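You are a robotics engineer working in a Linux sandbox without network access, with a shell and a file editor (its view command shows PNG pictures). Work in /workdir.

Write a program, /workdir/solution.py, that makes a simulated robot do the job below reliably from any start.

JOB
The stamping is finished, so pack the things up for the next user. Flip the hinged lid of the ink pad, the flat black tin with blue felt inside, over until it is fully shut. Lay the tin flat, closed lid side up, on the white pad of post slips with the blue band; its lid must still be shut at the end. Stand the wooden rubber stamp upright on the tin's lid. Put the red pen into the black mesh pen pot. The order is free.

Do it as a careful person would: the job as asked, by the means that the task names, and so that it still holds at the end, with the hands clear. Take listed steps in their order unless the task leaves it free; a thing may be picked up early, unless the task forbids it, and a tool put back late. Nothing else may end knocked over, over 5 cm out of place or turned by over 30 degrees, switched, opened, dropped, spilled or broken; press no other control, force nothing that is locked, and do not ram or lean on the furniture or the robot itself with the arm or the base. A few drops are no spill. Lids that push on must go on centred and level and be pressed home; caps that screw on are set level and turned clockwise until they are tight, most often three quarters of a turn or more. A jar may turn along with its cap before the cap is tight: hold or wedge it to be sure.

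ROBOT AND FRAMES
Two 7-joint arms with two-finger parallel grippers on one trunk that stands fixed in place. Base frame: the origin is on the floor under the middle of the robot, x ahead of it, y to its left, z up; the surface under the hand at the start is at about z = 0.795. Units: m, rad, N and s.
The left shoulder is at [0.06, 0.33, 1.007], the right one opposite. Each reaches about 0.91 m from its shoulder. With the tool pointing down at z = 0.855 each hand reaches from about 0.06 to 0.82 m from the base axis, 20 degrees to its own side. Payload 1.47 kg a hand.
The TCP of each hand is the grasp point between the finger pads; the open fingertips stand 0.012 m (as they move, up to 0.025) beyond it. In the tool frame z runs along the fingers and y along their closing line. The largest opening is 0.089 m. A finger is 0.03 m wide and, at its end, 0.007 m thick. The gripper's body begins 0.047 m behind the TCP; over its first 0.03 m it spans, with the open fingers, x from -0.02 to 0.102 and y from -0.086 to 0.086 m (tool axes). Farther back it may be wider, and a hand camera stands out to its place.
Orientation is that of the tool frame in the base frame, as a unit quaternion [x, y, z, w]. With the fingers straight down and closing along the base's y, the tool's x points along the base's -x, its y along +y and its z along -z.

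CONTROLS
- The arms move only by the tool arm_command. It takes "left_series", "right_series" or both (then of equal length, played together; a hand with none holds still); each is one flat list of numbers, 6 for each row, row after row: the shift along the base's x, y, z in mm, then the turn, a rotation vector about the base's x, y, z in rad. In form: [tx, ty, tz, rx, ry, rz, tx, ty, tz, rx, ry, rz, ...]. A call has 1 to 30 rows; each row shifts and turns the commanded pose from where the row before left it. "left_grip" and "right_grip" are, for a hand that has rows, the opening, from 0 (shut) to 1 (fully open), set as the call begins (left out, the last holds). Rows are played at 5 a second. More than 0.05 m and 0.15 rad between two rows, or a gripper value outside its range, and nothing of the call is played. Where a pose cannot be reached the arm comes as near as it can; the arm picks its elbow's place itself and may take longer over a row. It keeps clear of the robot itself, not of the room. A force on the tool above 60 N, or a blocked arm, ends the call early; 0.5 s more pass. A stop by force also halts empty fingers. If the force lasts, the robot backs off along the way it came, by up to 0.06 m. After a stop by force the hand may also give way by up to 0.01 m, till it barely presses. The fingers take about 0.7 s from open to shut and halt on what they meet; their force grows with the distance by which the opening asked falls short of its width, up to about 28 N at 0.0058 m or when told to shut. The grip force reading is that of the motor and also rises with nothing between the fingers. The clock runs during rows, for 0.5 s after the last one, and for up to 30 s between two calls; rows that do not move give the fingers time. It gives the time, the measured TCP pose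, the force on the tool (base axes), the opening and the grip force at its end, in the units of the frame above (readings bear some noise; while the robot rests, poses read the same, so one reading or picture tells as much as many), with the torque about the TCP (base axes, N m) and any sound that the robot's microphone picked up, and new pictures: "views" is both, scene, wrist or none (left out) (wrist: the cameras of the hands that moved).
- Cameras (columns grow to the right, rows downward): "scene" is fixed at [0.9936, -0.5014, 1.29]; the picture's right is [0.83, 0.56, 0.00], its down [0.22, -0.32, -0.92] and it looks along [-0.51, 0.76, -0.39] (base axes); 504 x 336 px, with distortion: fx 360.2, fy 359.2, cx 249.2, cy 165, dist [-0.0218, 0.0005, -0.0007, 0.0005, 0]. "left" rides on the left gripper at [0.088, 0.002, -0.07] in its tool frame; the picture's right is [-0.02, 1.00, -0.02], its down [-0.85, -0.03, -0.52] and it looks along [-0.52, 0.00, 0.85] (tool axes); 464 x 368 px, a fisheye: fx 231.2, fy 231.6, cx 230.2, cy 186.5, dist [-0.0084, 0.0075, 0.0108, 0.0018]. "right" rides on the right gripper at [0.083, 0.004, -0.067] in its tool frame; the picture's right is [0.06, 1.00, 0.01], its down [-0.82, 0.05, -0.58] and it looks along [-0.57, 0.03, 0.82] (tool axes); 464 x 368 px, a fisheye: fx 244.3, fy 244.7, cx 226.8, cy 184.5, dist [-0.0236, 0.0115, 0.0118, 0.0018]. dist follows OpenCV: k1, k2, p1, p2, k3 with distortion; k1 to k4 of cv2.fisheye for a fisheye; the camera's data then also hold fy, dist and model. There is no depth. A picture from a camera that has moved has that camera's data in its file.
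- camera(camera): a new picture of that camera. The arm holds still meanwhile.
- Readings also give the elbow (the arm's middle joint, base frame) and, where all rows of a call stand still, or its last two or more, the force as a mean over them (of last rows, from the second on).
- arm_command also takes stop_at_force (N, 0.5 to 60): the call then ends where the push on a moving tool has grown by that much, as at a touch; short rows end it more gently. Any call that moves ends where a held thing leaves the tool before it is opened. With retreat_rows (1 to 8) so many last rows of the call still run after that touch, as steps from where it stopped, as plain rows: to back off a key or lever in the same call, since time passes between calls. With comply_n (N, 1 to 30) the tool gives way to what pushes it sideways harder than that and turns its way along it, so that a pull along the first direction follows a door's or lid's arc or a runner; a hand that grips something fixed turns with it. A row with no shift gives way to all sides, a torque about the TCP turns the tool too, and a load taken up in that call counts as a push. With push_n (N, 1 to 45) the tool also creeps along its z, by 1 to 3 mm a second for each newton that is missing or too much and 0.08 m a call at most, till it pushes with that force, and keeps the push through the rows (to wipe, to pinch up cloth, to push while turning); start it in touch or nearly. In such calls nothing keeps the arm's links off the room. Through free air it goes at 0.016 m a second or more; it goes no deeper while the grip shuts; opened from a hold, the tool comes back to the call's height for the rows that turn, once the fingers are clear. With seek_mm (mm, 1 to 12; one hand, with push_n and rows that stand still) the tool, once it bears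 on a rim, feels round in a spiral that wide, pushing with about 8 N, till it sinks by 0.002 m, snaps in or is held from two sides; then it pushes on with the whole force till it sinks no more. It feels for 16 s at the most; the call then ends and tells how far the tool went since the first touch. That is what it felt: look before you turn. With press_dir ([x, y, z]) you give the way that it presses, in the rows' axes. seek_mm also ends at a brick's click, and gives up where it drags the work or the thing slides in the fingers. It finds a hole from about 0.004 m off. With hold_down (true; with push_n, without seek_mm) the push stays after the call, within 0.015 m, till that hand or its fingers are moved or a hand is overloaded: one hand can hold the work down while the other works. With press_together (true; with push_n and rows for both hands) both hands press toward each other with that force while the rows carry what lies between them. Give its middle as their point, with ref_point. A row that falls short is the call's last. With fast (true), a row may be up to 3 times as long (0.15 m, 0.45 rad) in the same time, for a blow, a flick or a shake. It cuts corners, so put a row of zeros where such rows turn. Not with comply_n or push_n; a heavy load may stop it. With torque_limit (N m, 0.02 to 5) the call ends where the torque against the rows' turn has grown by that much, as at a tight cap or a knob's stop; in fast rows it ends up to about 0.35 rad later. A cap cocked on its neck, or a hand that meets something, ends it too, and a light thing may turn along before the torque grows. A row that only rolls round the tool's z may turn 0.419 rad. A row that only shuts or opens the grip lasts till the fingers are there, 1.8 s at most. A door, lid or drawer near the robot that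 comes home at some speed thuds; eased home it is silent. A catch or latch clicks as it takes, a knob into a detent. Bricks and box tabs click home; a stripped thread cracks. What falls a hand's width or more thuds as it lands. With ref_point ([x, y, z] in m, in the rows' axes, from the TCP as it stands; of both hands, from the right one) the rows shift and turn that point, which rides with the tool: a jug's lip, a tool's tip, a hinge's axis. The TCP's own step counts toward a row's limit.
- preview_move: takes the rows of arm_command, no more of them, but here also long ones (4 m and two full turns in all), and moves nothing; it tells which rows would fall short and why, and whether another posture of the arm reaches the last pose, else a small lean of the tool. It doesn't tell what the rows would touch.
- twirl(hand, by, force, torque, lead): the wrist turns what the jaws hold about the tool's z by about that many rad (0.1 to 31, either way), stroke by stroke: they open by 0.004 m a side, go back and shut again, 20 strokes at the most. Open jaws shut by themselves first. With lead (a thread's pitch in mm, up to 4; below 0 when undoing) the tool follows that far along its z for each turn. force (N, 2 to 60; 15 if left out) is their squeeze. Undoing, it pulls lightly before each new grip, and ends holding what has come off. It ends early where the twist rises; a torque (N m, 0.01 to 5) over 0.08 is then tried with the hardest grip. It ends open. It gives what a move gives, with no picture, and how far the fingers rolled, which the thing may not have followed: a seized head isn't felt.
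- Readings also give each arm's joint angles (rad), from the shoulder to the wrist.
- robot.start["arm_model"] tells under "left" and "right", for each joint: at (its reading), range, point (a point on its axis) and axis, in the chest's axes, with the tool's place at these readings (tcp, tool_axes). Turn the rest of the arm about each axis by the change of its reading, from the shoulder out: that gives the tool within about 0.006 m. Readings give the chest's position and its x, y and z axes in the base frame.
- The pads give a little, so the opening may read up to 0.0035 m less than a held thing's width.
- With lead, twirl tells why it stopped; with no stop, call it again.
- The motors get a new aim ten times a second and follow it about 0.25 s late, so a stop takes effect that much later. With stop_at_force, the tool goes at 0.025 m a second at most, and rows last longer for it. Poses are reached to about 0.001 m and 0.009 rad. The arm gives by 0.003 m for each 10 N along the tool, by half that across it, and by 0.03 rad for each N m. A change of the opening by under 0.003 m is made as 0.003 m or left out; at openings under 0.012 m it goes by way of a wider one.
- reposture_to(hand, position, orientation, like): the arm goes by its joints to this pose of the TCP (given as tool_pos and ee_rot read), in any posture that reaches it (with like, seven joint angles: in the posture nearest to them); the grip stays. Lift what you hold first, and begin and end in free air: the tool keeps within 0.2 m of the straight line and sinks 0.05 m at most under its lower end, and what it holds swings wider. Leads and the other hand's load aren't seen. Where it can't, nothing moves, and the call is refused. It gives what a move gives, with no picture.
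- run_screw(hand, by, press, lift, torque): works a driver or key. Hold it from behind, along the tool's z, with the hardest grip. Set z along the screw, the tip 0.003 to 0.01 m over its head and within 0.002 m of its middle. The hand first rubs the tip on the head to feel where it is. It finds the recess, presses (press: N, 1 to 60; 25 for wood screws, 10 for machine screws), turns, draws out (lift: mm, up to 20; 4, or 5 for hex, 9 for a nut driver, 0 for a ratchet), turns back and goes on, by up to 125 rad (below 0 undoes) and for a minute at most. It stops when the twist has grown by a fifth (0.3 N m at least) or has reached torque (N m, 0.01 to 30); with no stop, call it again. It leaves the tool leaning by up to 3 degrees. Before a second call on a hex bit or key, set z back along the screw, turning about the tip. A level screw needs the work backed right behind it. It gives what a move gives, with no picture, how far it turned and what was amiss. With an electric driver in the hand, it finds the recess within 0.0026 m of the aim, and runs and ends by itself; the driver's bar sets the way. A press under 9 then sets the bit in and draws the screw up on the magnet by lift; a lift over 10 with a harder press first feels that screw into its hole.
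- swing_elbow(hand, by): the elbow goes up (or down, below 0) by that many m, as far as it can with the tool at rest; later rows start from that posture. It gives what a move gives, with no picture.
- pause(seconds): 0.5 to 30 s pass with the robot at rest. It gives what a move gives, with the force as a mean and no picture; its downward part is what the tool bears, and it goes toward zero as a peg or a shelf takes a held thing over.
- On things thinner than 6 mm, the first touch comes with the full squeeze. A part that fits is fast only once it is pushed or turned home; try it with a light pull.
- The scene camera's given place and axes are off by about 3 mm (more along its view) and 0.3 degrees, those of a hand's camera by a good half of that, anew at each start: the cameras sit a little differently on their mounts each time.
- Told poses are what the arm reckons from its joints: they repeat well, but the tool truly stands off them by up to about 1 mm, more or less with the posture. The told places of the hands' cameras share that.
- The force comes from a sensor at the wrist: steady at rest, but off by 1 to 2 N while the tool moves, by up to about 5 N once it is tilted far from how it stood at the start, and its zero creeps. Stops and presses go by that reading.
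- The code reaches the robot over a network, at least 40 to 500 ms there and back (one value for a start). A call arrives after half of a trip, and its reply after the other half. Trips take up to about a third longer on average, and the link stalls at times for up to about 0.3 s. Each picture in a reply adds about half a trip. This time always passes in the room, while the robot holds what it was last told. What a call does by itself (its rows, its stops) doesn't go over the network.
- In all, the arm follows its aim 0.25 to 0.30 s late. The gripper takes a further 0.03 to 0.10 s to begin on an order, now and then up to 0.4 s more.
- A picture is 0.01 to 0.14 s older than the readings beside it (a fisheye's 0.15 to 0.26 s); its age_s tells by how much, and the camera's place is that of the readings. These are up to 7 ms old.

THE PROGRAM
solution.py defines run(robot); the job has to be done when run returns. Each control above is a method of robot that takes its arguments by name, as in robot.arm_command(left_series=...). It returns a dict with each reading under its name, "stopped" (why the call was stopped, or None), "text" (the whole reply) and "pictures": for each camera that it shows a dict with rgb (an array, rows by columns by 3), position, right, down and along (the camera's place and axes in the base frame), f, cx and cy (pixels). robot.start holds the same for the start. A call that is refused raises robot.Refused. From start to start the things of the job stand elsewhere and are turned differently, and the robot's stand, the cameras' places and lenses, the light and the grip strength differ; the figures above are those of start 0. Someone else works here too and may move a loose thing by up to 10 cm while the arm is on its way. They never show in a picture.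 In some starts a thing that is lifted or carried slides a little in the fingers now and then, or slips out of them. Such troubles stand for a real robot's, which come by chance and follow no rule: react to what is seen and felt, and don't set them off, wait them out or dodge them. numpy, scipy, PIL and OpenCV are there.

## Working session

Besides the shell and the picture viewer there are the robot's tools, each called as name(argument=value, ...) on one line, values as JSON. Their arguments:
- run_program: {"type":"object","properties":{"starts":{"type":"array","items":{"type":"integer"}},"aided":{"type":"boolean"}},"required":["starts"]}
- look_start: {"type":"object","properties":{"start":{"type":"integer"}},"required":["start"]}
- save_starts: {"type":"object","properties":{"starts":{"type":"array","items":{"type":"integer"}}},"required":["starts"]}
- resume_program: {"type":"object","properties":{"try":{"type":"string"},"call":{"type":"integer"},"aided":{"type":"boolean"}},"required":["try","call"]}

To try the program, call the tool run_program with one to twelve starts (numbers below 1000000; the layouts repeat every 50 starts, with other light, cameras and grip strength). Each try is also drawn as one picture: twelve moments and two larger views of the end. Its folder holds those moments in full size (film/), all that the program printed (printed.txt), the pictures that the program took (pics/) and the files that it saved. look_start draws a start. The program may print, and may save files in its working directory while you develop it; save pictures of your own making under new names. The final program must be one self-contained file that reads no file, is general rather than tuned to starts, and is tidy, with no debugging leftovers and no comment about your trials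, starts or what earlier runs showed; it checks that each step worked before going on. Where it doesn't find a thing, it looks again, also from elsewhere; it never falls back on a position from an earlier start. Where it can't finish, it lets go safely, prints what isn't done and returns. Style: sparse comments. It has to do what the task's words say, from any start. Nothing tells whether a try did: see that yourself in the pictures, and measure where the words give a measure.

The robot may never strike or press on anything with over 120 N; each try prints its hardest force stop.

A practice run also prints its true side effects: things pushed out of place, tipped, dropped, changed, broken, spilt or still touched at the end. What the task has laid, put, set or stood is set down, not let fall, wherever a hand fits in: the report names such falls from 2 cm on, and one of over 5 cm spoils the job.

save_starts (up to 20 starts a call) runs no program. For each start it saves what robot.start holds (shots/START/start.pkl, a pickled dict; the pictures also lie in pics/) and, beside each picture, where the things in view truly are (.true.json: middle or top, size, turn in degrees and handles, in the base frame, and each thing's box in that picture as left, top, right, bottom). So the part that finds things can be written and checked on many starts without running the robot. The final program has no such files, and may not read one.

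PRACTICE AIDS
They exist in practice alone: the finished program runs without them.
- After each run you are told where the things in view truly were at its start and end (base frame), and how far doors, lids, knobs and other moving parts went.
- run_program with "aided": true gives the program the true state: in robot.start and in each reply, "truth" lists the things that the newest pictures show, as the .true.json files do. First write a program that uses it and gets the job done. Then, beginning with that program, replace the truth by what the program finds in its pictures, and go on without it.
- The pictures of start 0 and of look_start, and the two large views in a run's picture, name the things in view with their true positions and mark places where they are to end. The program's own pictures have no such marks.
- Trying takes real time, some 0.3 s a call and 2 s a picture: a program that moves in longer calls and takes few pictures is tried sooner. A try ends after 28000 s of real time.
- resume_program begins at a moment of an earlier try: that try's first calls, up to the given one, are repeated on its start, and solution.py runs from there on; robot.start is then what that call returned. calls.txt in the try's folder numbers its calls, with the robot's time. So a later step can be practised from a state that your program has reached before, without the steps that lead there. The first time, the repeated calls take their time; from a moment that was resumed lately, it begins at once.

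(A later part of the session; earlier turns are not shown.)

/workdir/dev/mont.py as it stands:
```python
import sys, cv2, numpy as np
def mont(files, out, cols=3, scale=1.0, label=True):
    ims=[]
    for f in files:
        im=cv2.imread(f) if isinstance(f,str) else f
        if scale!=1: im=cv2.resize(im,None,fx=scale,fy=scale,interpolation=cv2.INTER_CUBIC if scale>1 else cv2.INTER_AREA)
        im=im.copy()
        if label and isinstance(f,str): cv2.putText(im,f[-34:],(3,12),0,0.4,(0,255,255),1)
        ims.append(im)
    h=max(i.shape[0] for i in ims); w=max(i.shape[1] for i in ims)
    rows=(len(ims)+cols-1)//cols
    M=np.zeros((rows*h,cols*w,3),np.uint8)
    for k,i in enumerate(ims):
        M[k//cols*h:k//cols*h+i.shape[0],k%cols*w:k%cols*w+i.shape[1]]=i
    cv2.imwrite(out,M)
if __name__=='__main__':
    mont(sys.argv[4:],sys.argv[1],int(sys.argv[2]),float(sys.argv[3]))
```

```bash
cd /workdir; cat > dev/tab.py <<'E'
import json,glob,pickle,os
def truth(s):
    T={}
    for f in sorted(glob.glob(f'shots/{s}/pics/000_*.true.json')):
        for t in json.load(open(f))['things']:
            if t['name']=='pen' and 'pen' in T and T['pen']['centre'][1]>t['centre'][1]: continue
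            T[t['name']]=t
    return T
if __name__=='__main__':
  for s in sorted(int(x) for x in os.listdir('shots')):
    T=truth(s); d=pickle.load(open(f'shots/{s}/start.pkl','rb')); P=d['pictures']
    print(s,*[[round(v*1000) for v in T[n]['size']] for n in ['ink pad','pad of post slips','rubber stamp','pen','pen pot']], [T[n]['tilt'] for n in ['ink pad','rubber stamp','pen']],T['pen']['centre'][:2], [round(x,2) for x in d['left_tool_pos']+d['right_tool_pos']], int(d['left_ee_rot']==[0,1,0,0]), P['left']['f'],P['left']['rgb'].shape[1],P['scene']['f'])
E
python3 dev/tab.py | tr -d ' ' | sed 's/\]\[/ /g'; python3 dev/mont.py view/a.png 4 0.9 $(for i in 12 13 14 15 16 17 18 19 20 21 22 23 24 25 26 27; do echo shots/$i/pics/000_scene.png; done)
```

```text
0[117,77,15 157,112,10 66,34,83 142,12,10 80,80,98 0,0,0 0.51,0.527 0.4,0.36,1.12,0.39,-0.07,1.2]1231.2464360.2
1[107,70,14 144,102,9 60,31,76 140,12,10 79,79,97 0,0,0 0.663,0.254 0.38,0.07,1.07,0.43,-0.32,1.06]1240.0464410.8
2[117,77,15 157,112,10 66,34,83 164,14,12 92,92,113 0,0,0 0.613,0.035 0.32,-0.02,1.17,0.36,-0.36,1.18]0255.3464419.0
3[107,70,14 144,102,9 60,31,76 140,12,10 79,79,97 0,0,0 0.56,0.288 0.36,0.16,1.13,0.43,-0.24,1.06]1217.9464382.3
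4[114,75,15 154,109,9 64,33,81 158,14,11 89,89,109 0,0,0 0.292,-0.002 0.37,0.14,1.17,0.35,-0.17,1.2]0229.3464335.7
5[106,69,13 142,101,9 60,30,75 140,12,10 79,79,97 0,0,0 0.39,0.016 0.39,-0.01,1.11,0.44,-0.45,1.07]0244.0464416.1
6[101,66,13 137,97,8 57,29,72 135,12,10 76,76,93 0,0,0 0.753,0.254 0.46,0.24,0.99,0.46,-0.19,1.02]1244.3464382.8
7[103,67,13 138,98,8 58,30,73 133,12,9 75,75,92 0,0,0 0.588,-0.104 0.46,-0.02,1.09,0.31,-0.46,1.05]0215.3464350.1
8[114,75,15 154,109,9 64,33,81 143,12,10 81,81,99 0,0,0 0.432,0.024 0.46,-0.01,1.08,0.33,-0.45,1.17]1245.8464413.6
9[105,69,13 141,100,9 59,30,75 139,12,10 78,78,96 0,0,0 0.606,0.397 0.46,0.06,1.0,0.4,-0.32,1.04]0227.4464382.6
10[106,69,13 143,101,9 60,30,75 136,12,10 76,76,94 0,0,0 0.603,0.181 0.37,0.14,1.12,0.42,-0.19,1.07]0226.0464397.9
11[107,70,14 143,102,9 60,31,76 146,13,10 82,82,101 0,0,0 0.574,0.346 0.39,0.24,1.07,0.38,-0.11,1.08]0232.4464333.6
12[103,67,13 139,98,8 58,30,73 143,12,10 81,81,99 0,0,0 0.583,0.412 0.4,0.23,1.04,0.45,-0.1,1.04]0244.1464450.1
13[113,74,14 153,108,9 64,33,80 148,13,10 83,83,102 0,0,0 0.608,0.298 0.39,0.07,1.09,0.32,-0.23,1.2]1243.7464419.8
14[104,68,13 140,99,8 58,30,74 133,11,9 75,75,92 0,0,0 0.605,0.258 0.46,0.03,1.0,0.43,-0.4,1.03]0240.7464384.9
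15[106,70,14 143,102,9 60,31,76 129,11,9 73,73,89 0,0,0 0.418,-0.293 0.39,-0.07,1.09,0.4,-0.52,1.14]0244.2464445.7
16[116,76,15 155,110,9 65,33,82 145,13,10 82,82,100 0,0,0 0.699,0.307 0.37,0.12,1.11,0.33,-0.63,1.14]1247.9464436.9
17[102,67,13 138,98,8 58,29,73 134,12,9 76,76,93 0,0,0 0.64,0.272 0.42,0.19,1.05,0.43,-0.26,1.08]0224.8464410.3
18[102,67,13 137,97,8 57,29,72 135,12,10 76,76,93 0,0,0 0.513,0.194 0.38,0.09,1.1,0.36,-0.29,1.12]1224.7464436.9
19[115,75,15 154,109,9 65,33,81 138,12,10 78,78,96 0,0,0 0.412,0.173 0.39,0.07,1.16,0.39,-0.25,1.11]1243.7464432.6
20[115,76,15 155,110,9 65,33,82 150,13,11 85,85,104 0,0,0 0.61,0.5 0.37,0.12,1.2,0.35,-0.17,1.13]0220.9464377.4
21[114,75,14 153,109,9 64,33,81 157,14,11 89,89,109 0,0,0 0.398,0.422 0.37,0.11,1.2,0.41,-0.22,1.1]1220.1464354.6
22[117,77,15 158,112,10 66,34,83 152,13,11 85,85,105 0,0,0 0.608,-0.243 0.32,-0.02,1.19,0.4,-0.46,1.16]0253.3464356.0
23[116,76,15 156,111,9 65,33,82 153,13,11 86,86,105 0,0,0 0.348,0.318 0.32,0.04,1.14,0.34,-0.19,1.2]0243.2464398.1
24[106,69,13 142,101,9 60,30,75 138,12,10 77,77,95 0,0,0 0.357,0.284 0.43,0.17,1.07,0.42,-0.2,1.07]0227.8464342.2
25[114,75,15 154,109,9 64,33,81 153,13,11 86,86,106 0,0,0 0.77,0.19 0.46,0.03,1.14,0.32,-0.22,1.16]1241.2464354.1
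26[116,76,15 157,111,10 66,33,83 161,14,11 90,90,111 0,0,0 0.677,0.027 0.31,-0.06,1.18,0.4,-0.45,1.14]1230.6464376.8
27[116,76,15 156,111,9 65,33,82 144,12,10 81,81,99 0,0,0 0.419,0.359 0.38,0.08,1.14,0.35,-0.3,1.12]1241.2464364.0
28[107,70,14 144,102,9 60,31,76 148,13,10 83,83,102 0,0,0 0.669,0.321 0.37,0.14,1.13,0.43,-0.17,1.07]0238.6464345.8
29[102,67,13 137,97,8 57,29,72 138,12,10 78,78,95 0,0,0 0.664,0.241 0.46,0.02,1.1,0.36,-0.29,1.1]0251.1464356.3
30[104,68,13 141,100,9 59,30,74 133,11,9 75,75,92 0,0,0 0.485,0.194 0.45,0.12,1.05,0.42,-0.19,1.09]1252.4464373.6
31[106,70,14 143,102,9 60,31,75 141,12,10 80,80,98 0,0,0 0.433,0.213 0.46,-0.0,1.04,0.35,-0.3,1.11]0238.1464394.0
32[105,69,13 141,100,9 59,30,74 141,12,10 79,79,97 0,0,0 0.606,0.144 0.39,0.07,1.13,0.4,-0.31,1.12]0244.0464350.5
33[113,74,14 153,108,9 64,33,80 145,13,10 82,82,100 0,0,0 0.487,0.077 0.36,0.15,1.17,0.37,-0.14,1.11]0221.9464354.0
34[106,70,14 143,101,9 60,31,75 129,11,9 73,73,89 0,0,0 0.563,0.147 0.46,0.06,1.0,0.46,-0.36,1.04]0223.3464450.1
35[105,69,13 142,100,9 59,30,75 133,11,9 75,75,92 0,0,0 0.423,0.226 0.38,0.09,1.13,0.41,-0.22,1.04]1242.0464418.8
50[117,77,15 157,112,10 66,34,83 142,12,10 80,80,98 0,0,0 0.51,0.527 0.38,0.26,1.19,0.38,-0.08,1.17]0223.6464366.3
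51[107,70,14 144,102,9 60,31,76 140,12,10 79,79,97 0,0,0 0.663,0.254 0.38,0.09,1.1,0.38,-0.26,1.13]1222.5464382.4
52[117,77,15 157,112,10 66,34,83 164,14,12 92,92,113 0,0,0 0.613,0.035 0.32,-0.01,1.19,0.27,-0.38,1.23]1242.3464335.7
53[107,70,14 144,102,9 60,31,76 140,12,10 79,79,97 0,0,0 0.56,0.288 0.37,0.13,1.08,0.35,-0.61,1.12]1248.4464384.3
```

View /workdir/view/a.png

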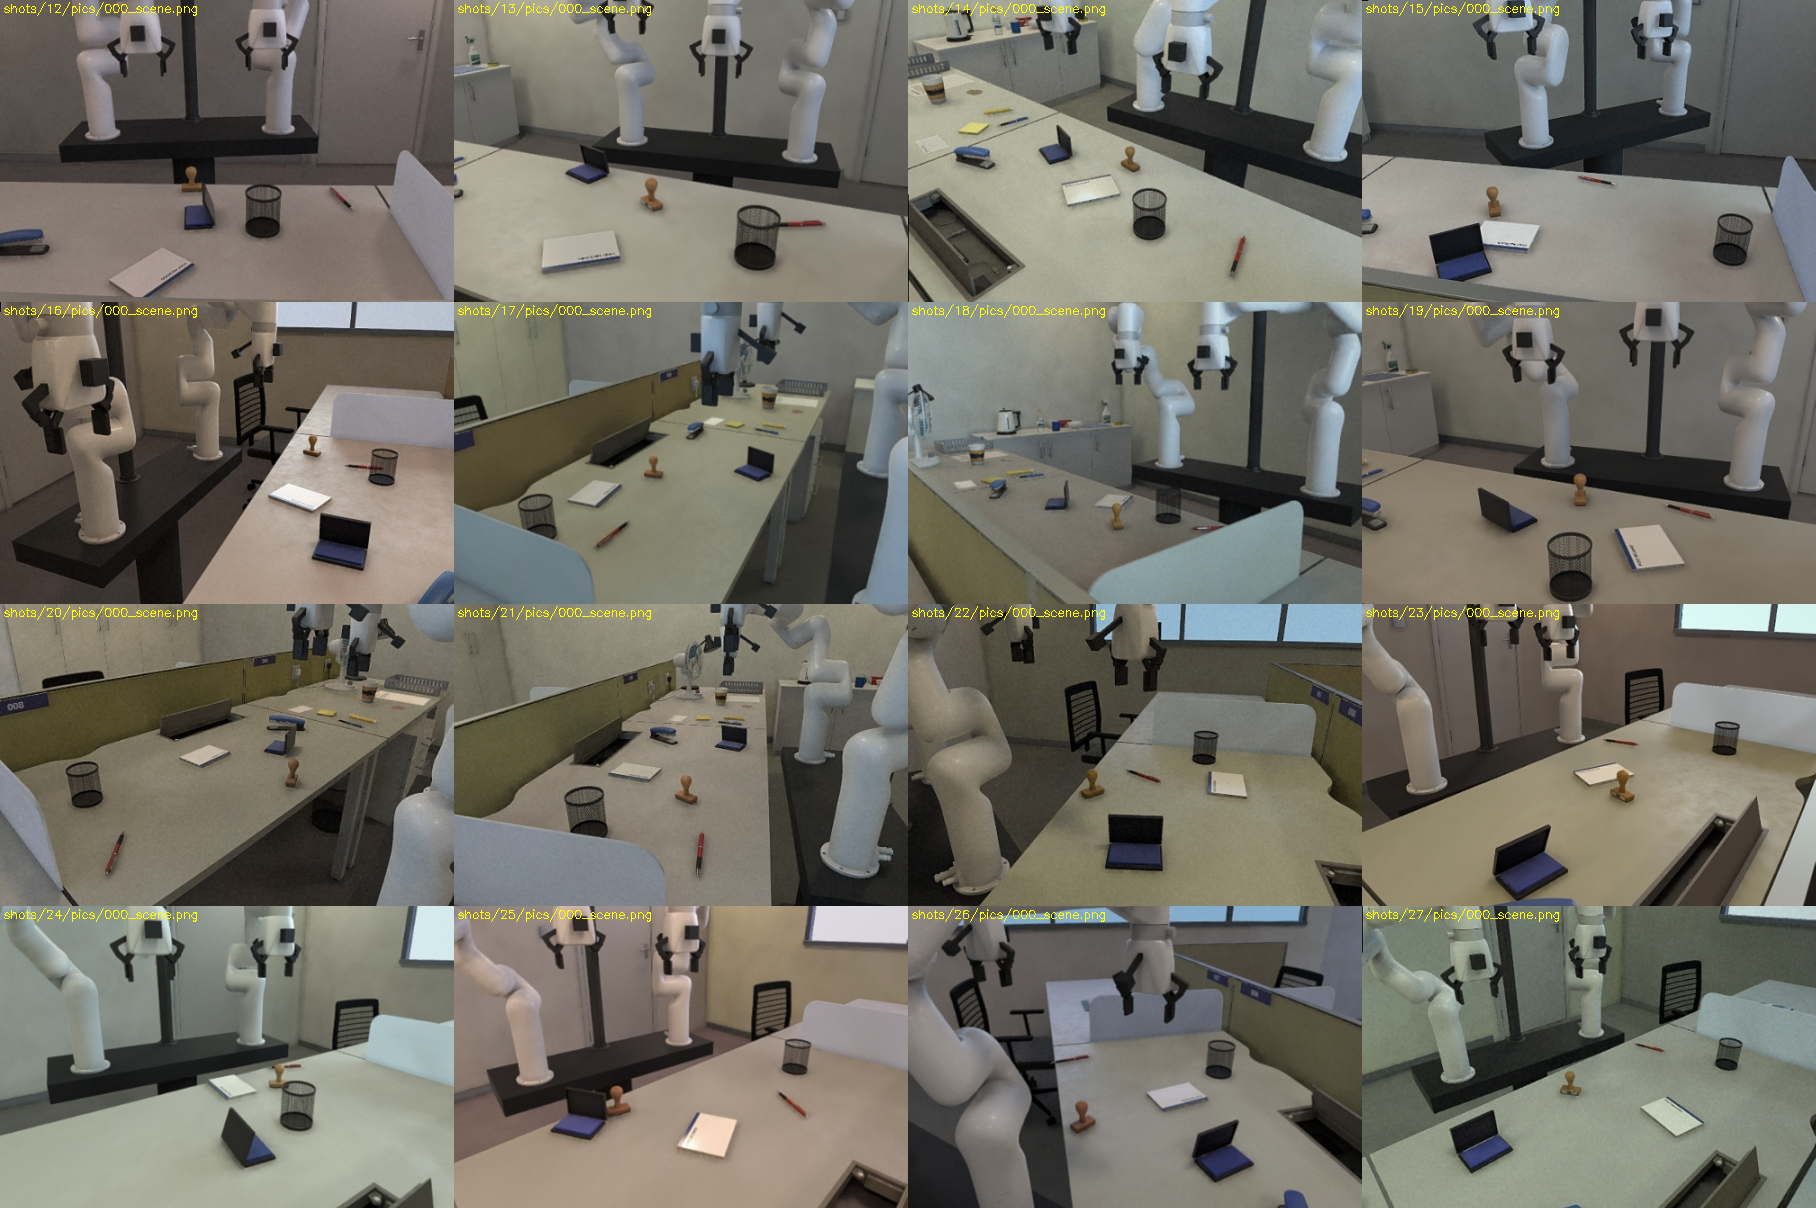

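```bash
cd /workdir; cat > dev/p0_base.py <<'E'
import cv2
import numpy as np
from scipy.spatial.transform import Rotation

UP = np.array([0.0, 0.0, 1.0])
TOOL_DOWN = np.diag([1.0, -1.0, -1.0])


def unit(v):
    v = np.asarray(v, float)
    return v / np.maximum(np.linalg.norm(v, axis=-1, keepdims=True), 1e-12)


def wrap(angle, period=2 * np.pi):
    return (angle + period / 2) % period - period / 2


def rot(vector):
    return Rotation.from_rotvec(vector).as_matrix()


def rotvec(matrix):
    return Rotation.from_matrix(matrix).as_rotvec()


def heading(angle):
    return np.array([np.cos(angle), np.sin(angle), 0.0])


def tool_frame(yaw, pitch=0.0):
    """Fingers down, the camera towards yaw; pitch swings the fingertips that way too."""
    return rot(UP * yaw) @ rot([0.0, -pitch, 0.0]) @ TOOL_DOWN


def split_frame(frame):
    """A tool frame as a lean (rotation vector) applied after a yaw."""
    axis = np.cross(-UP, frame[:, 2])
    lean = unit(axis) * np.arctan2(np.linalg.norm(axis), -frame[2, 2])
    x = rot(-lean) @ frame[:, 0]
    return lean, np.arctan2(x[1], x[0])


class Chain:
    """Kinematics of one arm, for many postures at once."""

    def __init__(self, start, side):
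        model = start["arm_model"][side]
        origin, axes = np.array(start["chest position"]), np.array(start["chest axes"])
        self.zero = np.array(model["at"])
        self.low, self.high = np.array(model["range"]).T
        self.points = np.array(model["point"]) @ axes + origin
        self.axes = unit(np.array(model["axis"]) @ axes)
        self.tcp = np.array(model["tcp"]) @ axes + origin
        self.frame = (np.array(model["tool_axes"]) @ axes).T
        self.shoulder = self.points[0]
        self.sense = np.sign(self.axes[0, 2])

    def forward(self, q):
        turn = np.tile(np.eye(3), (len(q), 1, 1))
        shift = np.zeros((len(q), 3))
        points, axes = [], []
        for i in range(7):
            point = turn @ self.points[i] + shift
            points.append(point)
            axes.append(turn @ self.axes[i])
            turn = turn @ rot(np.outer(q[:, i] - self.zero[i], self.axes[i]))
            shift = point - turn @ self.points[i]
        return turn @ self.tcp + shift, turn @ self.frame, np.stack(points, 1), np.stack(axes, 1)

    def bearing(self, position):
        offset = position - self.shoulder
        return np.arctan2(offset[..., 1], offset[..., 0])

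    def roll(self, position, frame):
        return wrap(split_frame(frame)[1] - self.bearing(position))

    def inverse(self, positions, frames):
        """Elbow-up postures, and which of them reach their pose."""
        q = np.tile([0.0, 0.4, 0.0, 1.4, 0.0, 0.8, 0.0], (len(positions), 1))
        q[:, 0] = self.sense * self.bearing(positions)
        q[:, 6] = [-self.sense * self.roll(p, f) for p, f in zip(positions, frames)]
        for step in range(45):
            tcp, frame, points, axes = self.forward(q)
            error = np.hstack([positions - tcp, 0.25 * rotvec(frames @ frame.transpose(0, 2, 1))])
            jac = np.concatenate([np.cross(axes, tcp[:, None] - points), 0.25 * axes], 2).transpose(0, 2, 1)
            drift = -q * [0, 0, 0.3, 0, 0.05, 0, 0] * (step < 35)
            rest = error - np.einsum("nij,nj->ni", jac, drift)
            gain = np.linalg.solve(jac @ jac.transpose(0, 2, 1) + 1e-4 * np.eye(6), rest[..., None])
            change = drift + (jac.transpose(0, 2, 1) @ gain)[..., 0]
            change /= np.maximum(1.0, np.abs(change).max(1, keepdims=True) / 0.3)
            q = np.clip(q + change, self.low + 0.08, np.minimum(self.high - 0.08, [9, 9, 9, 2.68, 9, 9, 9]))
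        return q, np.linalg.norm(error, axis=1) < 0.001
E
cat > dev/t1.py <<'E'
import sys,pickle,time; sys.path.insert(0,'dev')
from p0_base import *
np.set_printoptions(precision=4,suppress=True)
d0=pickle.load(open('shots/2/start.pkl','rb'))
for s in [0,2,4,5,7]:
    d=pickle.load(open(f'shots/{s}/start.pkl','rb'))
    for side in ['left','right']:
        c=Chain(d0,side)
        p,R,_,_=c.forward(np.array([d[side+'_joint angles']]))
        Rm=Rotation.from_quat(d[side+'_ee_rot']).as_matrix()
        q,ok=Chain(d,side).inverse(np.array([d[side+'_tool_pos']]),Rm[None])
        print(s,side,p[0]-d[side+'_tool_pos'],rotvec(R[0]@Rm.T),d['chest position'],d[side+'_joint angles'],q[0],ok)
for side in ['left','right']:
    c=Chain(d0,side); p,R,P,A=c.forward(np.zeros((1,7))); print(p,R,P,A)
qq=np.zeros((50,7)); qq[:,3]=np.linspace(2.3,3.1,50); P=c.forward(qq)[2]; r=np.linalg.norm(P[:,5]-P[:,0],axis=1); print(qq[r.argmax(),3],r.max(),np.c_[qq[::4,3],r[::4]].T)
from tab import truth
print([(round(pickle.load(open(f'shots/{s}/start.pkl','rb'))['chest position'][2]-truth(s)['ink pad']['foot_top_z'][0],3)) for s in range(36)])
E
python3 dev/t1.py
```

```text
0 left [-0.0001  0.0002 -0.0002] [-0.0007  0.0001  0.0003] [0.0, -0.0, 1.0071] [-1.173, -0.684, 0.707, 2.011, 0.426, 1.676, 2.601] [-0.2587 -0.4535  0.1304  2.0367  0.057   1.5553  2.9743] [False]
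0 right [ 0.0007 -0.0006  0.0001] [-0.0014 -0.0003 -0.0029] [0.0, -0.0, 1.0071] [0.614, -0.113, 0.054, 1.497, 0.005, 1.758, -2.47] [ 0.676  -0.114   0.      1.4995 -0.0001  1.7562 -2.4658] [ True]
2 left [-0.      0.0001  0.0005] [-0.0003 -0.0021 -0.0011] [-0.0, 0.0001, 1.0069] [0.808, -0.093, 0.11, 1.545, 0.01, 1.686, -2.224] [ 0.9268 -0.0912 -0.      1.5448  0.0012  1.6864 -2.2147] [ True]
2 right [ 0.0001  0.001  -0.0002] [0.0007 0.0012 0.0015] [-0.0, 0.0001, 1.0069] [-1.155, -0.712, 0.583, 1.883, 0.386, 1.861, 2.564] [-0.2464 -0.518   0.0949  1.9082  0.0481  1.7472  2.9743] [False]
4 left [-0.0001 -0.0002  0.0002] [-0.0009 -0.0006 -0.0007] [-0.0001, -0.0, 1.007] [0.909, -0.34, -0.258, 1.787, -0.087, 1.684, -2.485] [ 0.5667 -0.3246  0.0001  1.7878 -0.0018  1.6794 -2.5734] [ True]
4 right [-0.0002  0.0003 -0.    ] [ 0.0006 -0.      0.0018] [-0.0001, -0.0, 1.007] [1.243, -0.468, -0.487, 1.721, -0.22, 1.834, -2.4] [ 0.4911 -0.3878 -0.      1.7282  0.      1.8012 -2.6502] [ True]
5 left [-0.0008 -0.0003 -0.    ] [ 0.0011  0.0013 -0.0005] [-0.0, -0.0, 1.0072] [0.721, 0.009, 0.086, 1.618, -0.002, 1.515, -2.339] [ 0.8049  0.0082 -0.      1.6198 -0.0014  1.5122 -2.3408] [ True]
5 right [-0.     -0.0001 -0.0002] [-0.0005 -0.0009 -0.0014] [-0.0, -0.0, 1.0072] [-1.274, -0.412, 0.78, 2.004, 0.288, 1.443, 2.566] [-0.3118 -0.2701 -0.      2.0135 -0.      1.3982  2.828 ] [ True]
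7 left [ 0.0007  0.0009 -0.0001] [ 0.0019 -0.0002  0.0001] [-0.0, 0.0001, 1.0071] [0.588, 0.215, 0.155, 1.419, -0.033, 1.51, -2.396] [ 0.7209  0.2122  0.0001  1.4203  0.0014  1.5078 -2.417 ] [ True]
7 right [-0.      0.0003  0.0001] [0.0008 0.0002 0.0003] [-0.0, 0.0001, 1.0071] [-0.97, -0.737, 0.346, 2.396, 0.232, 1.456, 2.405] [-0.4784 -0.6821 -0.      2.4047 -0.0001  1.419   2.6636] [ True]
[[-0.041   0.33    1.8892]] [[[-1.      0.0001 -0.0001]
  [-0.0001 -1.     -0.0001]
  [-0.0001 -0.0001  1.    ]]] [[[ 0.06    0.3301  1.0069]
  [ 0.06    0.3301  1.0069]
  [ 0.06    0.3301  1.2999]
  [ 0.1125  0.33    1.2999]
  [ 0.0351  0.3301  1.6425]
  [ 0.0351  0.3301  1.6425]
  [-0.041   0.3301  1.7394]]] [[[ 0.      0.     -1.    ]
  [ 0.      1.      0.    ]
  [ 0.     -0.     -1.    ]
  [-0.0001  1.      0.    ]
  [ 0.      0.     -1.    ]
  [-0.0001  1.      0.    ]
  [ 0.0001  0.0001 -1.    ]]]
[[-0.041  -0.3299  1.8891]] [[[-1.      0.0001  0.0001]
  [-0.0001 -1.      0.    ]
  [ 0.0001  0.      1.    ]]] [[[ 0.06   -0.3299  1.0069]
  [ 0.06   -0.3299  1.0069]
  [ 0.06   -0.3299  1.2999]
  [ 0.1125 -0.3299  1.2999]
  [ 0.035  -0.3299  1.6423]
  [ 0.035  -0.3299  1.6423]
  [-0.041  -0.3299  1.7393]]] [[[ 0.      0.      1.    ]
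  [-0.0001  1.      0.    ]
  [-0.      0.0001  1.    ]
  [-0.0001  1.     -0.    ]
  [-0.      0.0001  1.    ]
  [-0.0001  1.     -0.    ]
  [ 0.0001  0.      1.    ]]]
2.3 0.37985997770944097 [[2.3    2.3653 2.4306 2.4959 2.5612 2.6265 2.6918 2.7571 2.8224 2.8878
  2.9531 3.0184 3.0837]
 [0.3799 0.3627 0.3451 0.3272 0.309  0.2906 0.2718 0.2528 0.2337 0.2144
  0.195  0.1755 0.1562]]
[0.212, 0.285, 0.2, 0.281, 0.227, 0.28, 0.325, 0.308, 0.233, 0.292, 0.286, 0.288, 0.3, 0.234, 0.292, 0.278, 0.216, 0.304, 0.306, 0.217, 0.225, 0.236, 0.199, 0.216, 0.282, 0.233, 0.21, 0.225, 0.272, 0.318, 0.292, 0.282, 0.286, 0.242, 0.292, 0.281]
```

```bash
cd /workdir; python3 - <<'E'
s=open('dev/p0_base.py').read()
s=s.replace("q = np.clip(q + change, self.low + 0.08, np.minimum(self.high - 0.08, [9, 9, 9, 2.68, 9, 9, 9]))","q = np.clip(q + change, self.low + 0.08, self.high - 0.08)")
s=s.replace("        self.points = np.array(model","        self.low[3] = STRAIGHT_ELBOW\n        self.points = np.array(model")
s=s.replace("TOOL_DOWN = np.diag([1.0, -1.0, -1.0])\n","TOOL_DOWN = np.diag([1.0, -1.0, -1.0])\nSTRAIGHT_ELBOW = 0.5\n")
open('dev/p0_base.py','w').write(s)
E
cat > dev/x_common.py <<'E'


np.set_printoptions(precision=4, suppress=True, linewidth=200)


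class X:
    def __init__(self, robot):
        self.robot = robot
        self.r = robot.start
        self.ch = {s: Chain(robot.start, s) for s in ("left", "right")}
        self.T = {}
        self.upd(robot.start)

    def upd(self, r):
        self.r = r
        for t in r.get("truth", []) or []:
            if t['name'] == 'pen' and 'pen' in self.T and self.T['pen']['centre'][1] > t['centre'][1] + 0.35:
                continue
            self.T[t["name"]] = t
        return r

    def pose(self, s):
        return np.array(self.r[s + "_tool_pos"]), Rotation.from_quat(self.r[s + "_ee_rot"]).as_matrix()

    def repost(self, s, p, R):
        q, ok = self.ch[s].inverse(np.array([p]), R[None])
        r = self.upd(self.robot.reposture_to(hand=s, position=list(map(float, p)), orientation=Rotation.from_matrix(R).as_quat().tolist(), like=q[0].tolist()))
        print("repost", s, ok, q[0], r[s + "_joint angles"], r["clock"], r["stopped"])

    def go(self, s, p, R, grip=None, step=0.04, **kw):
        p0, R0 = self.pose(s)
        w = rotvec(R @ R0.T)
        n = int(max(1, np.ceil(np.linalg.norm(p - p0) / step), np.ceil(np.linalg.norm(w) / 0.14)))
        row = np.r_[(p - p0) / n * 1000, w / n].tolist()
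        return self.rows(s, [row] * n, grip, **kw)

    def rows(self, s, rows, grip=None, **kw):
        a = {s + "_series": [float(v) for r in rows for v in r]}
        if grip is not None:
            a[s + "_grip"] = grip
        return self.upd(self.robot.arm_command(**a, **kw))

    def say(self, s, tag):
        r = self.r
        print(tag, "t", r["clock"], "p", r[s + "_tool_pos"], "F", r[s + "_ft_force"], "w", r[s + "_gripper_width"], r[s + "_finger_force"], "stop:", r["stopped"], {k: v for k, v in r.items() if 'sound' in k or 'hear' in k})
E
cat > dev/x1.py <<'E'


def run(robot):
    x = X(robot)
    print(robot.start["truth"])
    T = x.T
    z = T["ink pad"]["foot_top_z"][0]
    x.repost("left", np.array([0.35, 0.4, z + 0.3]), tool_frame(0.2))
    x.repost("right", np.array([0.4, -0.15, z + 0.3]), tool_frame(0.4))
    for s, n, h in (("left", "pen", 0.08), ("left", "pen pot", 0.2), ("right", "rubber stamp", 0.16), ("right", "pad of post slips", 0.15), ("right", "ink pad", 0.15)):
        c = np.array(T[n]["centre"])
        b = x.ch[s].bearing(c)
        far = np.linalg.norm((c - x.ch[s].shoulder)[:2]) > 0.68
        R = tool_frame(b, 0.7 if far else 0.2)
        p = c - R[:, 2] * h
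        x.go(s, p, R, views="wrist")
        x.say(s, n)
        print(x.r[s + "_joint angles"], x.ch[s].inverse(p[None], R[None]), p)
    print(x.r["text"])
    print([k for k in x.r])
    s = "right"
    tin = T["ink pad"]
    c = np.array(tin["centre"])
    yaw = np.radians(tin["yaw"])
    u, v = heading(yaw), heading(yaw + np.pi / 2)
    R = tool_frame(yaw)
    x.go(s, c - v * 0.15 + UP * 0.15, R, views="wrist")
    for g in (1.0, 0.8, 0.35, 0.0):
        x.go(s, c - v * 0.15 + UP * 0.03, R, grip=g)
        x.rows(s, [[0] * 6] * 3)
        x.go(s, c - v * 0.15 - UP * 0.01, R, step=0.002, stop_at_force=3)
        x.say(s, f"touch {g}")
    print(x.r["text"])
    x.go(s, c - v * 0.15 + UP * 0.15, R, views="wrist")
    lid = T["ink pad lid"]
    piv = np.array(lid["pivot"])
    a = np.radians(lid["now"])
    W = tin["size"][1]

    def at(a, gap=0.0):
        d = -v * np.cos(a) + UP * np.sin(a)
        n = v * np.sin(a) + UP * np.cos(a)
        return piv + d * 0.8 * W + n * (0.007 + gap) + v * 0.007 + UP * 0.025
    x.go(s, at(a, 0.015) + UP * 0.06, R)
    x.go(s, at(a, 0.015), R, views="both")
    for b in np.radians([90, 80, 70, 60, 50, 40, 30, 20, 10, 5]):
        x.go(s, at(b), R, step=0.004)
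        x.upd(robot.camera(camera="scene"))
        x.say(s, f"lid {np.degrees(b):.0f} now {T['ink pad lid']['now']} {T['ink pad']['centre']} {T['ink pad']['tilt']}")
    for f in (3, 8, 15):
        x.rows(s, [[0, 0, -1, 0, 0, 0]] * 12, stop_at_force=f, views="both")
        x.say(s, f"press now {T['ink pad lid']['now']} {T['ink pad']['centre']}")
    print(x.r["text"])
    x.go(s, c + UP * 0.1, R, grip=1.0, views="both")
    print(T['ink pad lid'], T['ink pad'])
E
cat dev/p0_base.py dev/x_common.py dev/x1.py > solution.py
```

```text
(no output)
```

run_program(starts=[0], aided=true)

```text
start 0: the program crashed; ended at 51 s after 25 calls; force stops 0; side effects: the hand isn't clear of ink pad lid; picture: runs/003_start0/film.png
truly, at the start (base frame, m): ink pad lid middle [0.615, 0.056, 0.841], turned to 93.3 degrees (shut 0.0, open 179.0); ink pad middle [0.598, 0.01, 0.802], turned -20.0 degrees; pad of post slips middle [0.839, 0.179, 0.799], turned 81.0 degrees; rubber stamp middle [0.637, 0.156, 0.836], turned 69.0 degrees; pen middle [0.51, 0.527, 0.8], turned 60.0 degrees; pen pot middle [0.771, 0.559, 0.844], turned -42.0 degrees
truly, at the end (base frame, m): ink pad lid middle [0.613, 0.05, 0.842], turned to 83.6 degrees (shut 0.0, open 179.0); ink pad middle [0.598, 0.01, 0.802], turned -20.0 degrees; pad of post slips middle [0.839, 0.179, 0.799], turned 81.0 degrees; rubber stamp middle [0.637, 0.156, 0.836], turned 69.0 degrees; pen middle [0.497, 0.441, 0.8], turned 60.0 degrees; pen pot middle [0.771, 0.559, 0.844], turned -42.0 degrees
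truly, parts that move: ink pad lid turns from 0 (shut) to 179 (open) degrees: 93.3 at the start, 83.6 to 93.3 on the way, 83.6 at the end; stapler arm turns from 0 (shut) to 9 (open) degrees: -0 at the start, -0 to -0 on the way, -0 at the end
5471, -0.1309, 0.813] F [0.5, 0.2, 0.6] w 0.0707 0.5 stop: stopped in row 12 (right hand): the force on the tool changed by as much as was asked; the commanded pose now lies on the row's line, as far along as the tool got {}
touch 0.35 t 38.0 p [0.5461, -0.1311, 0.8195] F [0.3, 0.1, 0.8] w 0.0308 0.1 stop: stopped in row 8 (right hand): the force on the tool changed by as much as was asked; the commanded pose now lies on the row's line, as far along as the tool got {}
touch 0.0 t 43.0 p [0.5468, -0.1315, 0.819] F [0.0, 0.0, 0.5] w 0.0 23.1 stop: stopped in row 9 (right hand): the force on the tool changed by as much as was asked; the commanded pose now lies on the row's line, as far along as the tool got {}
clock: 43.0
left_tool_pos: [0.6488, 0.5193, 0.9972]
left_ee_rot: [0.927, 0.146, 0.341, -0.057]
left_ft_force: [-0.1, 0.0, -0.4]
left_torque: [0.01, -0.04, 0.0]
left_gripper_width: 0.0889
left_finger_force: 0.1
left_joint angles: [-0.258, 0.117, -0.054, 2.138, -0.009, 0.182, 0.012]
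left_elbow: [0.1421, 0.355, 1.292]
right_tool_pos: [0.5468, -0.1315, 0.819]
right_ee_rot: [0.985, -0.174, 0.0, 0.0]
right_ft_force: [0.0, 0.0, 0.5]
right_torque: [0.0, 0.0, 0.01]
right_gripper_width: 0.0
right_finger_force: 23.1
right_joint angles: [0.454, 0.379, -0.072, 2.0, 0.038, 0.764, 0.712]
right_elbow: [0.2029, -0.2641, 1.2601]
right joints allow a turn about the tool's z of: [2.967, -4.363]
chest position: [0.0, -0.0, 1.0071]
chest axes: [[1.0, 0.0, 0.0], [0.0, 1.0, 0.0], [0.0, 0.0, 1.0]]
stopped in row 9 (right hand): the force on the tool changed by as much as was asked; the commanded pose now lies on the row's line, as far along as the tool got
Traceback (most recent call last):
  File "solution.py", line 188, in run
    x.say(s, f"lid {np.degrees(b):.0f} now {T['ink pad lid']['now']} {T['ink pad']['centre']} {T['ink pad']['tilt']}")
    ~~~~~^^^^^^^^^^^^^^^^^^^^^^^^^^^^^^^^^^^^^^^^^^^^^^^^^^^^^^^^^^^^^^^^^^^^^^^^^^^^^^^^^^^^^^^^^^^^^^^^^^^^^^^^^^^^^
  File "solution.py", line 139, in say
    print(tag, "t", r["clock"], "p", r[s + "_tool_pos"], "F", r[s + "_ft_force"], "w", r[s + "_gripper_width"], r[s + "_finger_force"], "stop:", r["stopped"], {k: v for k, v in r.items() if 'sound' in k or 'hear' in k})
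                    ~^^^^^^^^^
KeyError: 'clock'
```

```bash
cd /workdir; ls runs/003_start0 runs/003_start0/pics; sed -n 2,13p runs/003_start0/printed.txt; grep -E "touch|^\[" runs/003_start0/printed.txt | tail -5| cut -c1-700; cut -c1-150 runs/003_start0/calls.txt; python3 dev/mont.py view/a.png 3 1.3 $(ls runs/003_start0/pics/*{left,right}.png | grep -v 000_)
```

```text
runs/003_start0:
calls.txt
film
film.png
pics
printed.txt
solution.py

runs/003_start0/pics:
000_left.json
000_left.png
000_right.json
000_right.png
000_scene.json
000_scene.png
004_left.json
004_left.png
005_left.json
005_left.png
006_right.json
006_right.png
008_right.json
008_right.png
009_right.json
009_right.png
010_right.json
010_right.png
027_right.json
027_right.png
030_right.json
030_right.png
030_scene.json
030_scene.png
032_scene.json
032_scene.png
repost left [ True] [-0.2371 -0.6033 -0.      2.2145 -0.      1.5306 -0.0368] [-0.239, -0.604, 0.0, 2.215, 0.002, 1.531, -0.037] 3.8 None
repost right [ True] [ 0.4868 -0.3126  0.      1.9925 -0.0001  1.4617  0.0866] [0.456, -0.314, 0.026, 1.993, 0.007, 1.461, 0.08] 7.5 None
pen t 9.8 p [0.4945, 0.5211, 0.8791] F [0.1, 0.4, 0.1] w 0.0889 0.0 stop: None {}
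[-0.319, 0.019, -0.096, 2.356, 0.003, 0.569, -0.003] (array([[-0.4129,  0.0217, -0.    ,  2.356 , -0.0001,  0.5641,  0.0001]]), array([ True])) [0.4954 0.5206 0.8784]
pen pot t 11.5 p [0.6494, 0.5197, 0.9968] F [0.0, 0.2, -0.2] w 0.0889 0.1 stop: None {}
[-0.257, 0.119, -0.056, 2.135, -0.009, 0.183, 0.014] (array([[-0.3118,  0.1156, -0.    ,  2.1359, -0.0003,  0.1902,  0.0003]]), array([ True])) [0.6484 0.5195 0.997 ]
rubber stamp t 13.8 p [0.5588, 0.0891, 0.959] F [1.5, -1.7, -0.4] w 0.0889 0.1 stop: None {}
[0.574, 0.279, 0.119, 2.037, -0.12, 0.133, 0.093] (array([[ 0.7   ,  0.2769,  0.    ,  2.0426,  0.0002,  0.1221, -0.0005]]), array([ True])) [0.5582 0.0896 0.9584]
pad of post slips t 16.5 p [0.7573, 0.1261, 0.9143] F [1.1, -1.6, -0.8] w 0.0889 0.1 stop: None {}
[0.536, 0.981, 0.073, 1.021, -0.105, 0.442, 0.049] (array([[ 0.5788,  0.9844,  0.    ,  1.0153,  0.0001,  0.442 , -0.0003]]), array([ True])) [0.7581 0.1261 0.9137]
ink pad t 18.4 p [0.5729, -0.006, 0.9481] F [0.5, -0.8, -0.3] w 0.0889 0.0 stop: None {}
[0.506, 0.326, 0.066, 1.738, -0.028, 0.873, 0.021] (array([[ 0.5636,  0.3284, -0.    ,  1.7292, -0.    ,  0.8841, -0.0002]]), array([ True])) [ 0.5728 -0.0059  0.949 ]
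['stopped', 'text', 'clock', 'left_tool_pos', 'left_ee_rot', 'left_ft_force', 'left_torque', 'left_gripper_width', 'left_finger_force', 'left_joint angles', 'left_elbow', 'right_tool_pos', 'right_ee_rot', 'right_ft_force', 'right_torque', 'right_gripper_width', 'right_finger_force', 'right_joint angles', 'right_elbow', "right joints allow a turn about the tool's z of", 'chest position', 'chest axes', 'truth', 'pictures']
touch 1.0 t 27.5 p [0.547, -0.1309, 0.8069] F [0.4, 0.2, 0.7] w 0.0889 0.4 stop: stopped in row 15 (right hand): the force on the tool changed by as much as was asked; the commanded pose now lies on the row's line, as far along as the tool got {}
touch 0.8 t 33.1 p [0.5471, -0.1309, 0.813] F [0.5, 0.2, 0.6] w 0.0707 0.5 stop: stopped in row 12 (right hand): the force on the tool changed by as much as was asked; the commanded pose now lies on the row's line, as far along as the tool got {}
touch 0.35 t 38.0 p [0.5461, -0.1311, 0.8195] F [0.3, 0.1, 0.8] w 0.0308 0.1 stop: stopped in row 8 (right hand): the force on the tool changed by as much as was asked; the commanded pose now lies on the row's line, as far along as the tool got {}
touch 0.0 t 43.0 p [0.5468, -0.1315, 0.819] F [0.0, 0.0, 0.5] w 0.0 23.1 stop: stopped in row 9 (right hand): the force on the tool changed by as much as was asked; the commanded pose now lies on the row's line, as far along as the tool got {}
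1 3.8 s reposture_to
2 7.5 s reposture_to
3 9.8 s arm_command
4 11.5 s arm_command
5 13.8 s arm_command
6 16.5 s arm_command
7 18.4 s arm_command
8 21.3 s arm_command
9 22.6 s arm_command
10 23.8 s arm_command
11 27.5 s arm_command
12 28.9 s arm_command
13 30.1 s arm_command
14 33.1 s arm_command
15 34.5 s arm_command
16 35.8 s arm_command
17 38.0 s arm_command
18 39.4 s arm_command
19 40.6 s arm_command
20 43.0 s arm_command
21 44.5 s arm_command
22 47.3 s arm_command
23 49.1 s arm_command
24 50.9 s arm_command
25 51.0 s camera
```

View /workdir/view/a.png

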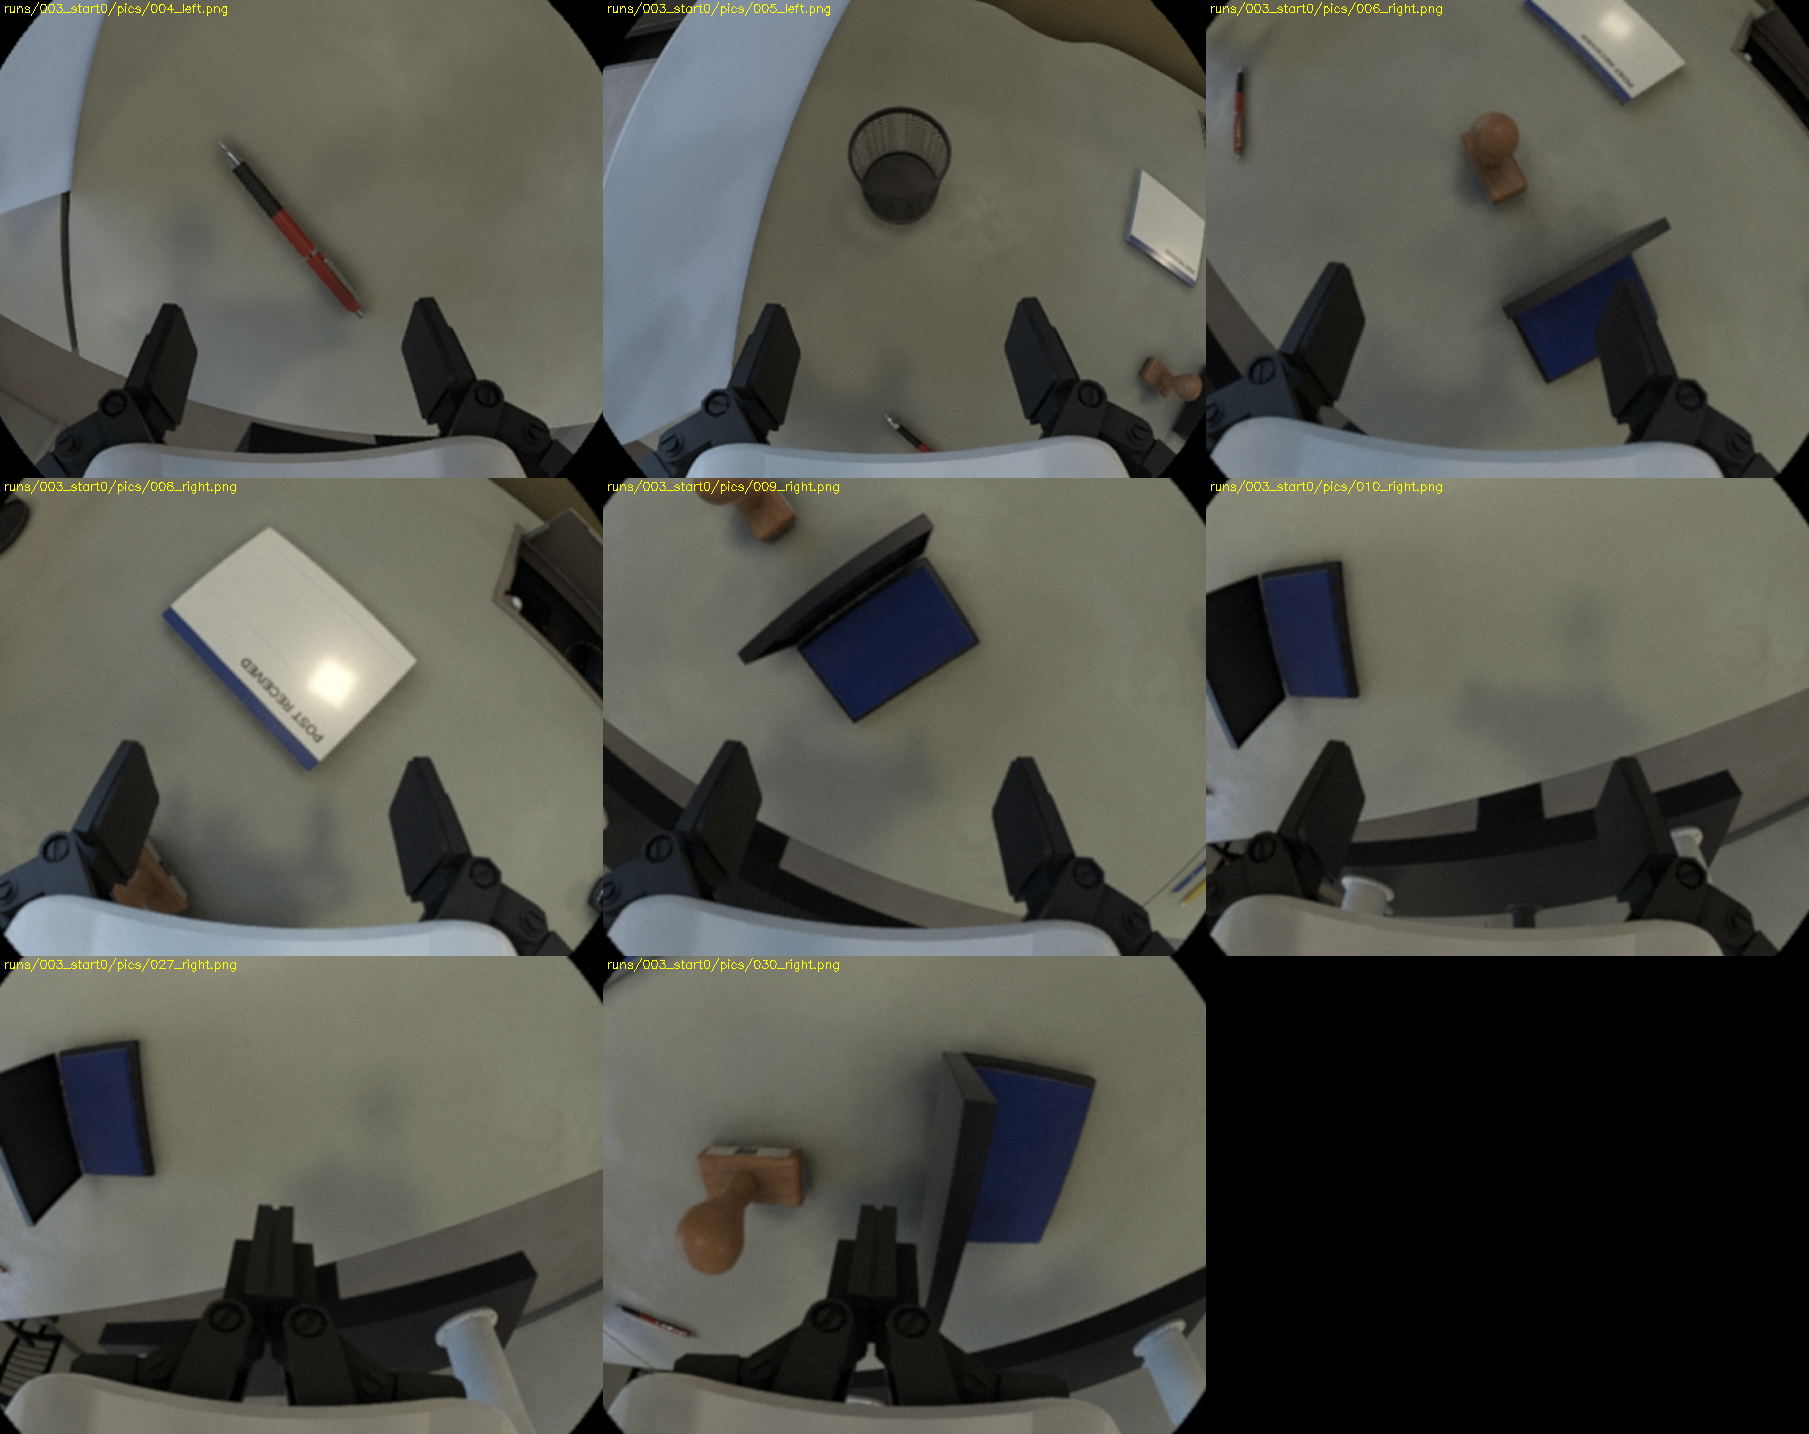

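```bash
cd /workdir; sed -i 's/        self.r = r$/        if "clock" in r: self.r = r/' dev/x_common.py; cat > dev/x2.py <<'E'


def run(robot):
    x = X(robot)
    T = x.T
    z = T["ink pad"]["foot_top_z"][0]
    x.repost("left", np.array([0.35, 0.4, z + 0.3]), tool_frame(0.2))
    x.repost("right", np.array([0.4, -0.25, z + 0.3]), tool_frame(0.2))
    s = "right"
    tin = T["ink pad"]
    c = np.array(tin["centre"])
    yaw = np.radians(tin["yaw"])
    hy = x.ch[s].bearing(c) + wrap(yaw - x.ch[s].bearing(c), np.pi)
    R = tool_frame(hy)
    x.go(s, c + UP * 0.15, R, grip=0.0, views="wrist")
    tin = T["ink pad"]
    c = np.array(tin["centre"])
    yaw = np.radians(tin["yaw"])
    u, v = heading(yaw), heading(yaw + np.pi / 2)
    lid = T["ink pad lid"]
    piv = np.array(lid["pivot"])
    a = np.radians(lid["now"])
    W = tin["size"][1]

    def at(a, gap=0.0):
        d = -v * np.cos(a) + UP * np.sin(a)
        n = v * np.sin(a) + UP * np.cos(a)
        return piv + d * 0.8 * W + n * (0.007 + gap) + v * 0.007 + UP * 0.025
    x.go(s, at(a, 0.015) + UP * 0.06, R)
    x.go(s, at(a, 0.015), R)
    for b in np.radians([70, 50, 30, 15, 5]):
        x.go(s, at(b), R, step=0.004, views="wrist")
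        x.say(s, f"lid {np.degrees(b):.0f} now {T['ink pad lid']['now']} {T['ink pad']['centre']} {T['ink pad']['tilt']}")
        print(x.r["text"].split("chest axes")[1][60:])
    for f in (3, 10):
        x.rows(s, [[0, 0, -1, 0, 0, 0]] * 12, stop_at_force=f, views="wrist")
        x.say(s, f"press now {T['ink pad lid']['now']} {T['ink pad']['centre']}")
        print(x.r["text"].split("chest axes")[1][60:])
    x.go(s, c + UP * 0.1, R, views="wrist")
    c = np.array(T['ink pad']["centre"])
    x.go(s, c + UP * 0.06, R, grip=1.0, views="wrist")
    print(T['ink pad lid']['now'], T['ink pad'])
    ext = 0.025 - 0.055 + np.sqrt(0.055 ** 2 - (W / 2 - 0.009) ** 2)
    c[2] = z + ext + 0.002
    x.go(s, c, R, stop_at_force=5, views="wrist")
    x.rows(s, [[0] * 6], grip=0.0, views="wrist")
    x.say(s, "gripped")
    x.go(s, c + UP * 0.05, R, views="wrist")
    x.say(s, "lifted")
    print(T['ink pad lid']['now'], T['ink pad'])
    x.upd(robot.pause(seconds=1.0))
    x.say(s, "pause")
    x.go(s, c - UP * 0.005, R, stop_at_force=3, step=0.003)
    x.say(s, "down")
    x.rows(s, [[0] * 6], grip=1.0)
    x.go(s, c + UP * 0.1, R, views="both")
    x.say(s, "free")
    print(T['ink pad lid']['now'], T['ink pad'])
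E
sed -i 's/"stop:", r\["stopped"\]/"stop:", str(r["stopped"])[:90]/' dev/x_common.py; cat dev/p0_base.py dev/x_common.py dev/x2.py > solution.py
```

```text
(no output)
```

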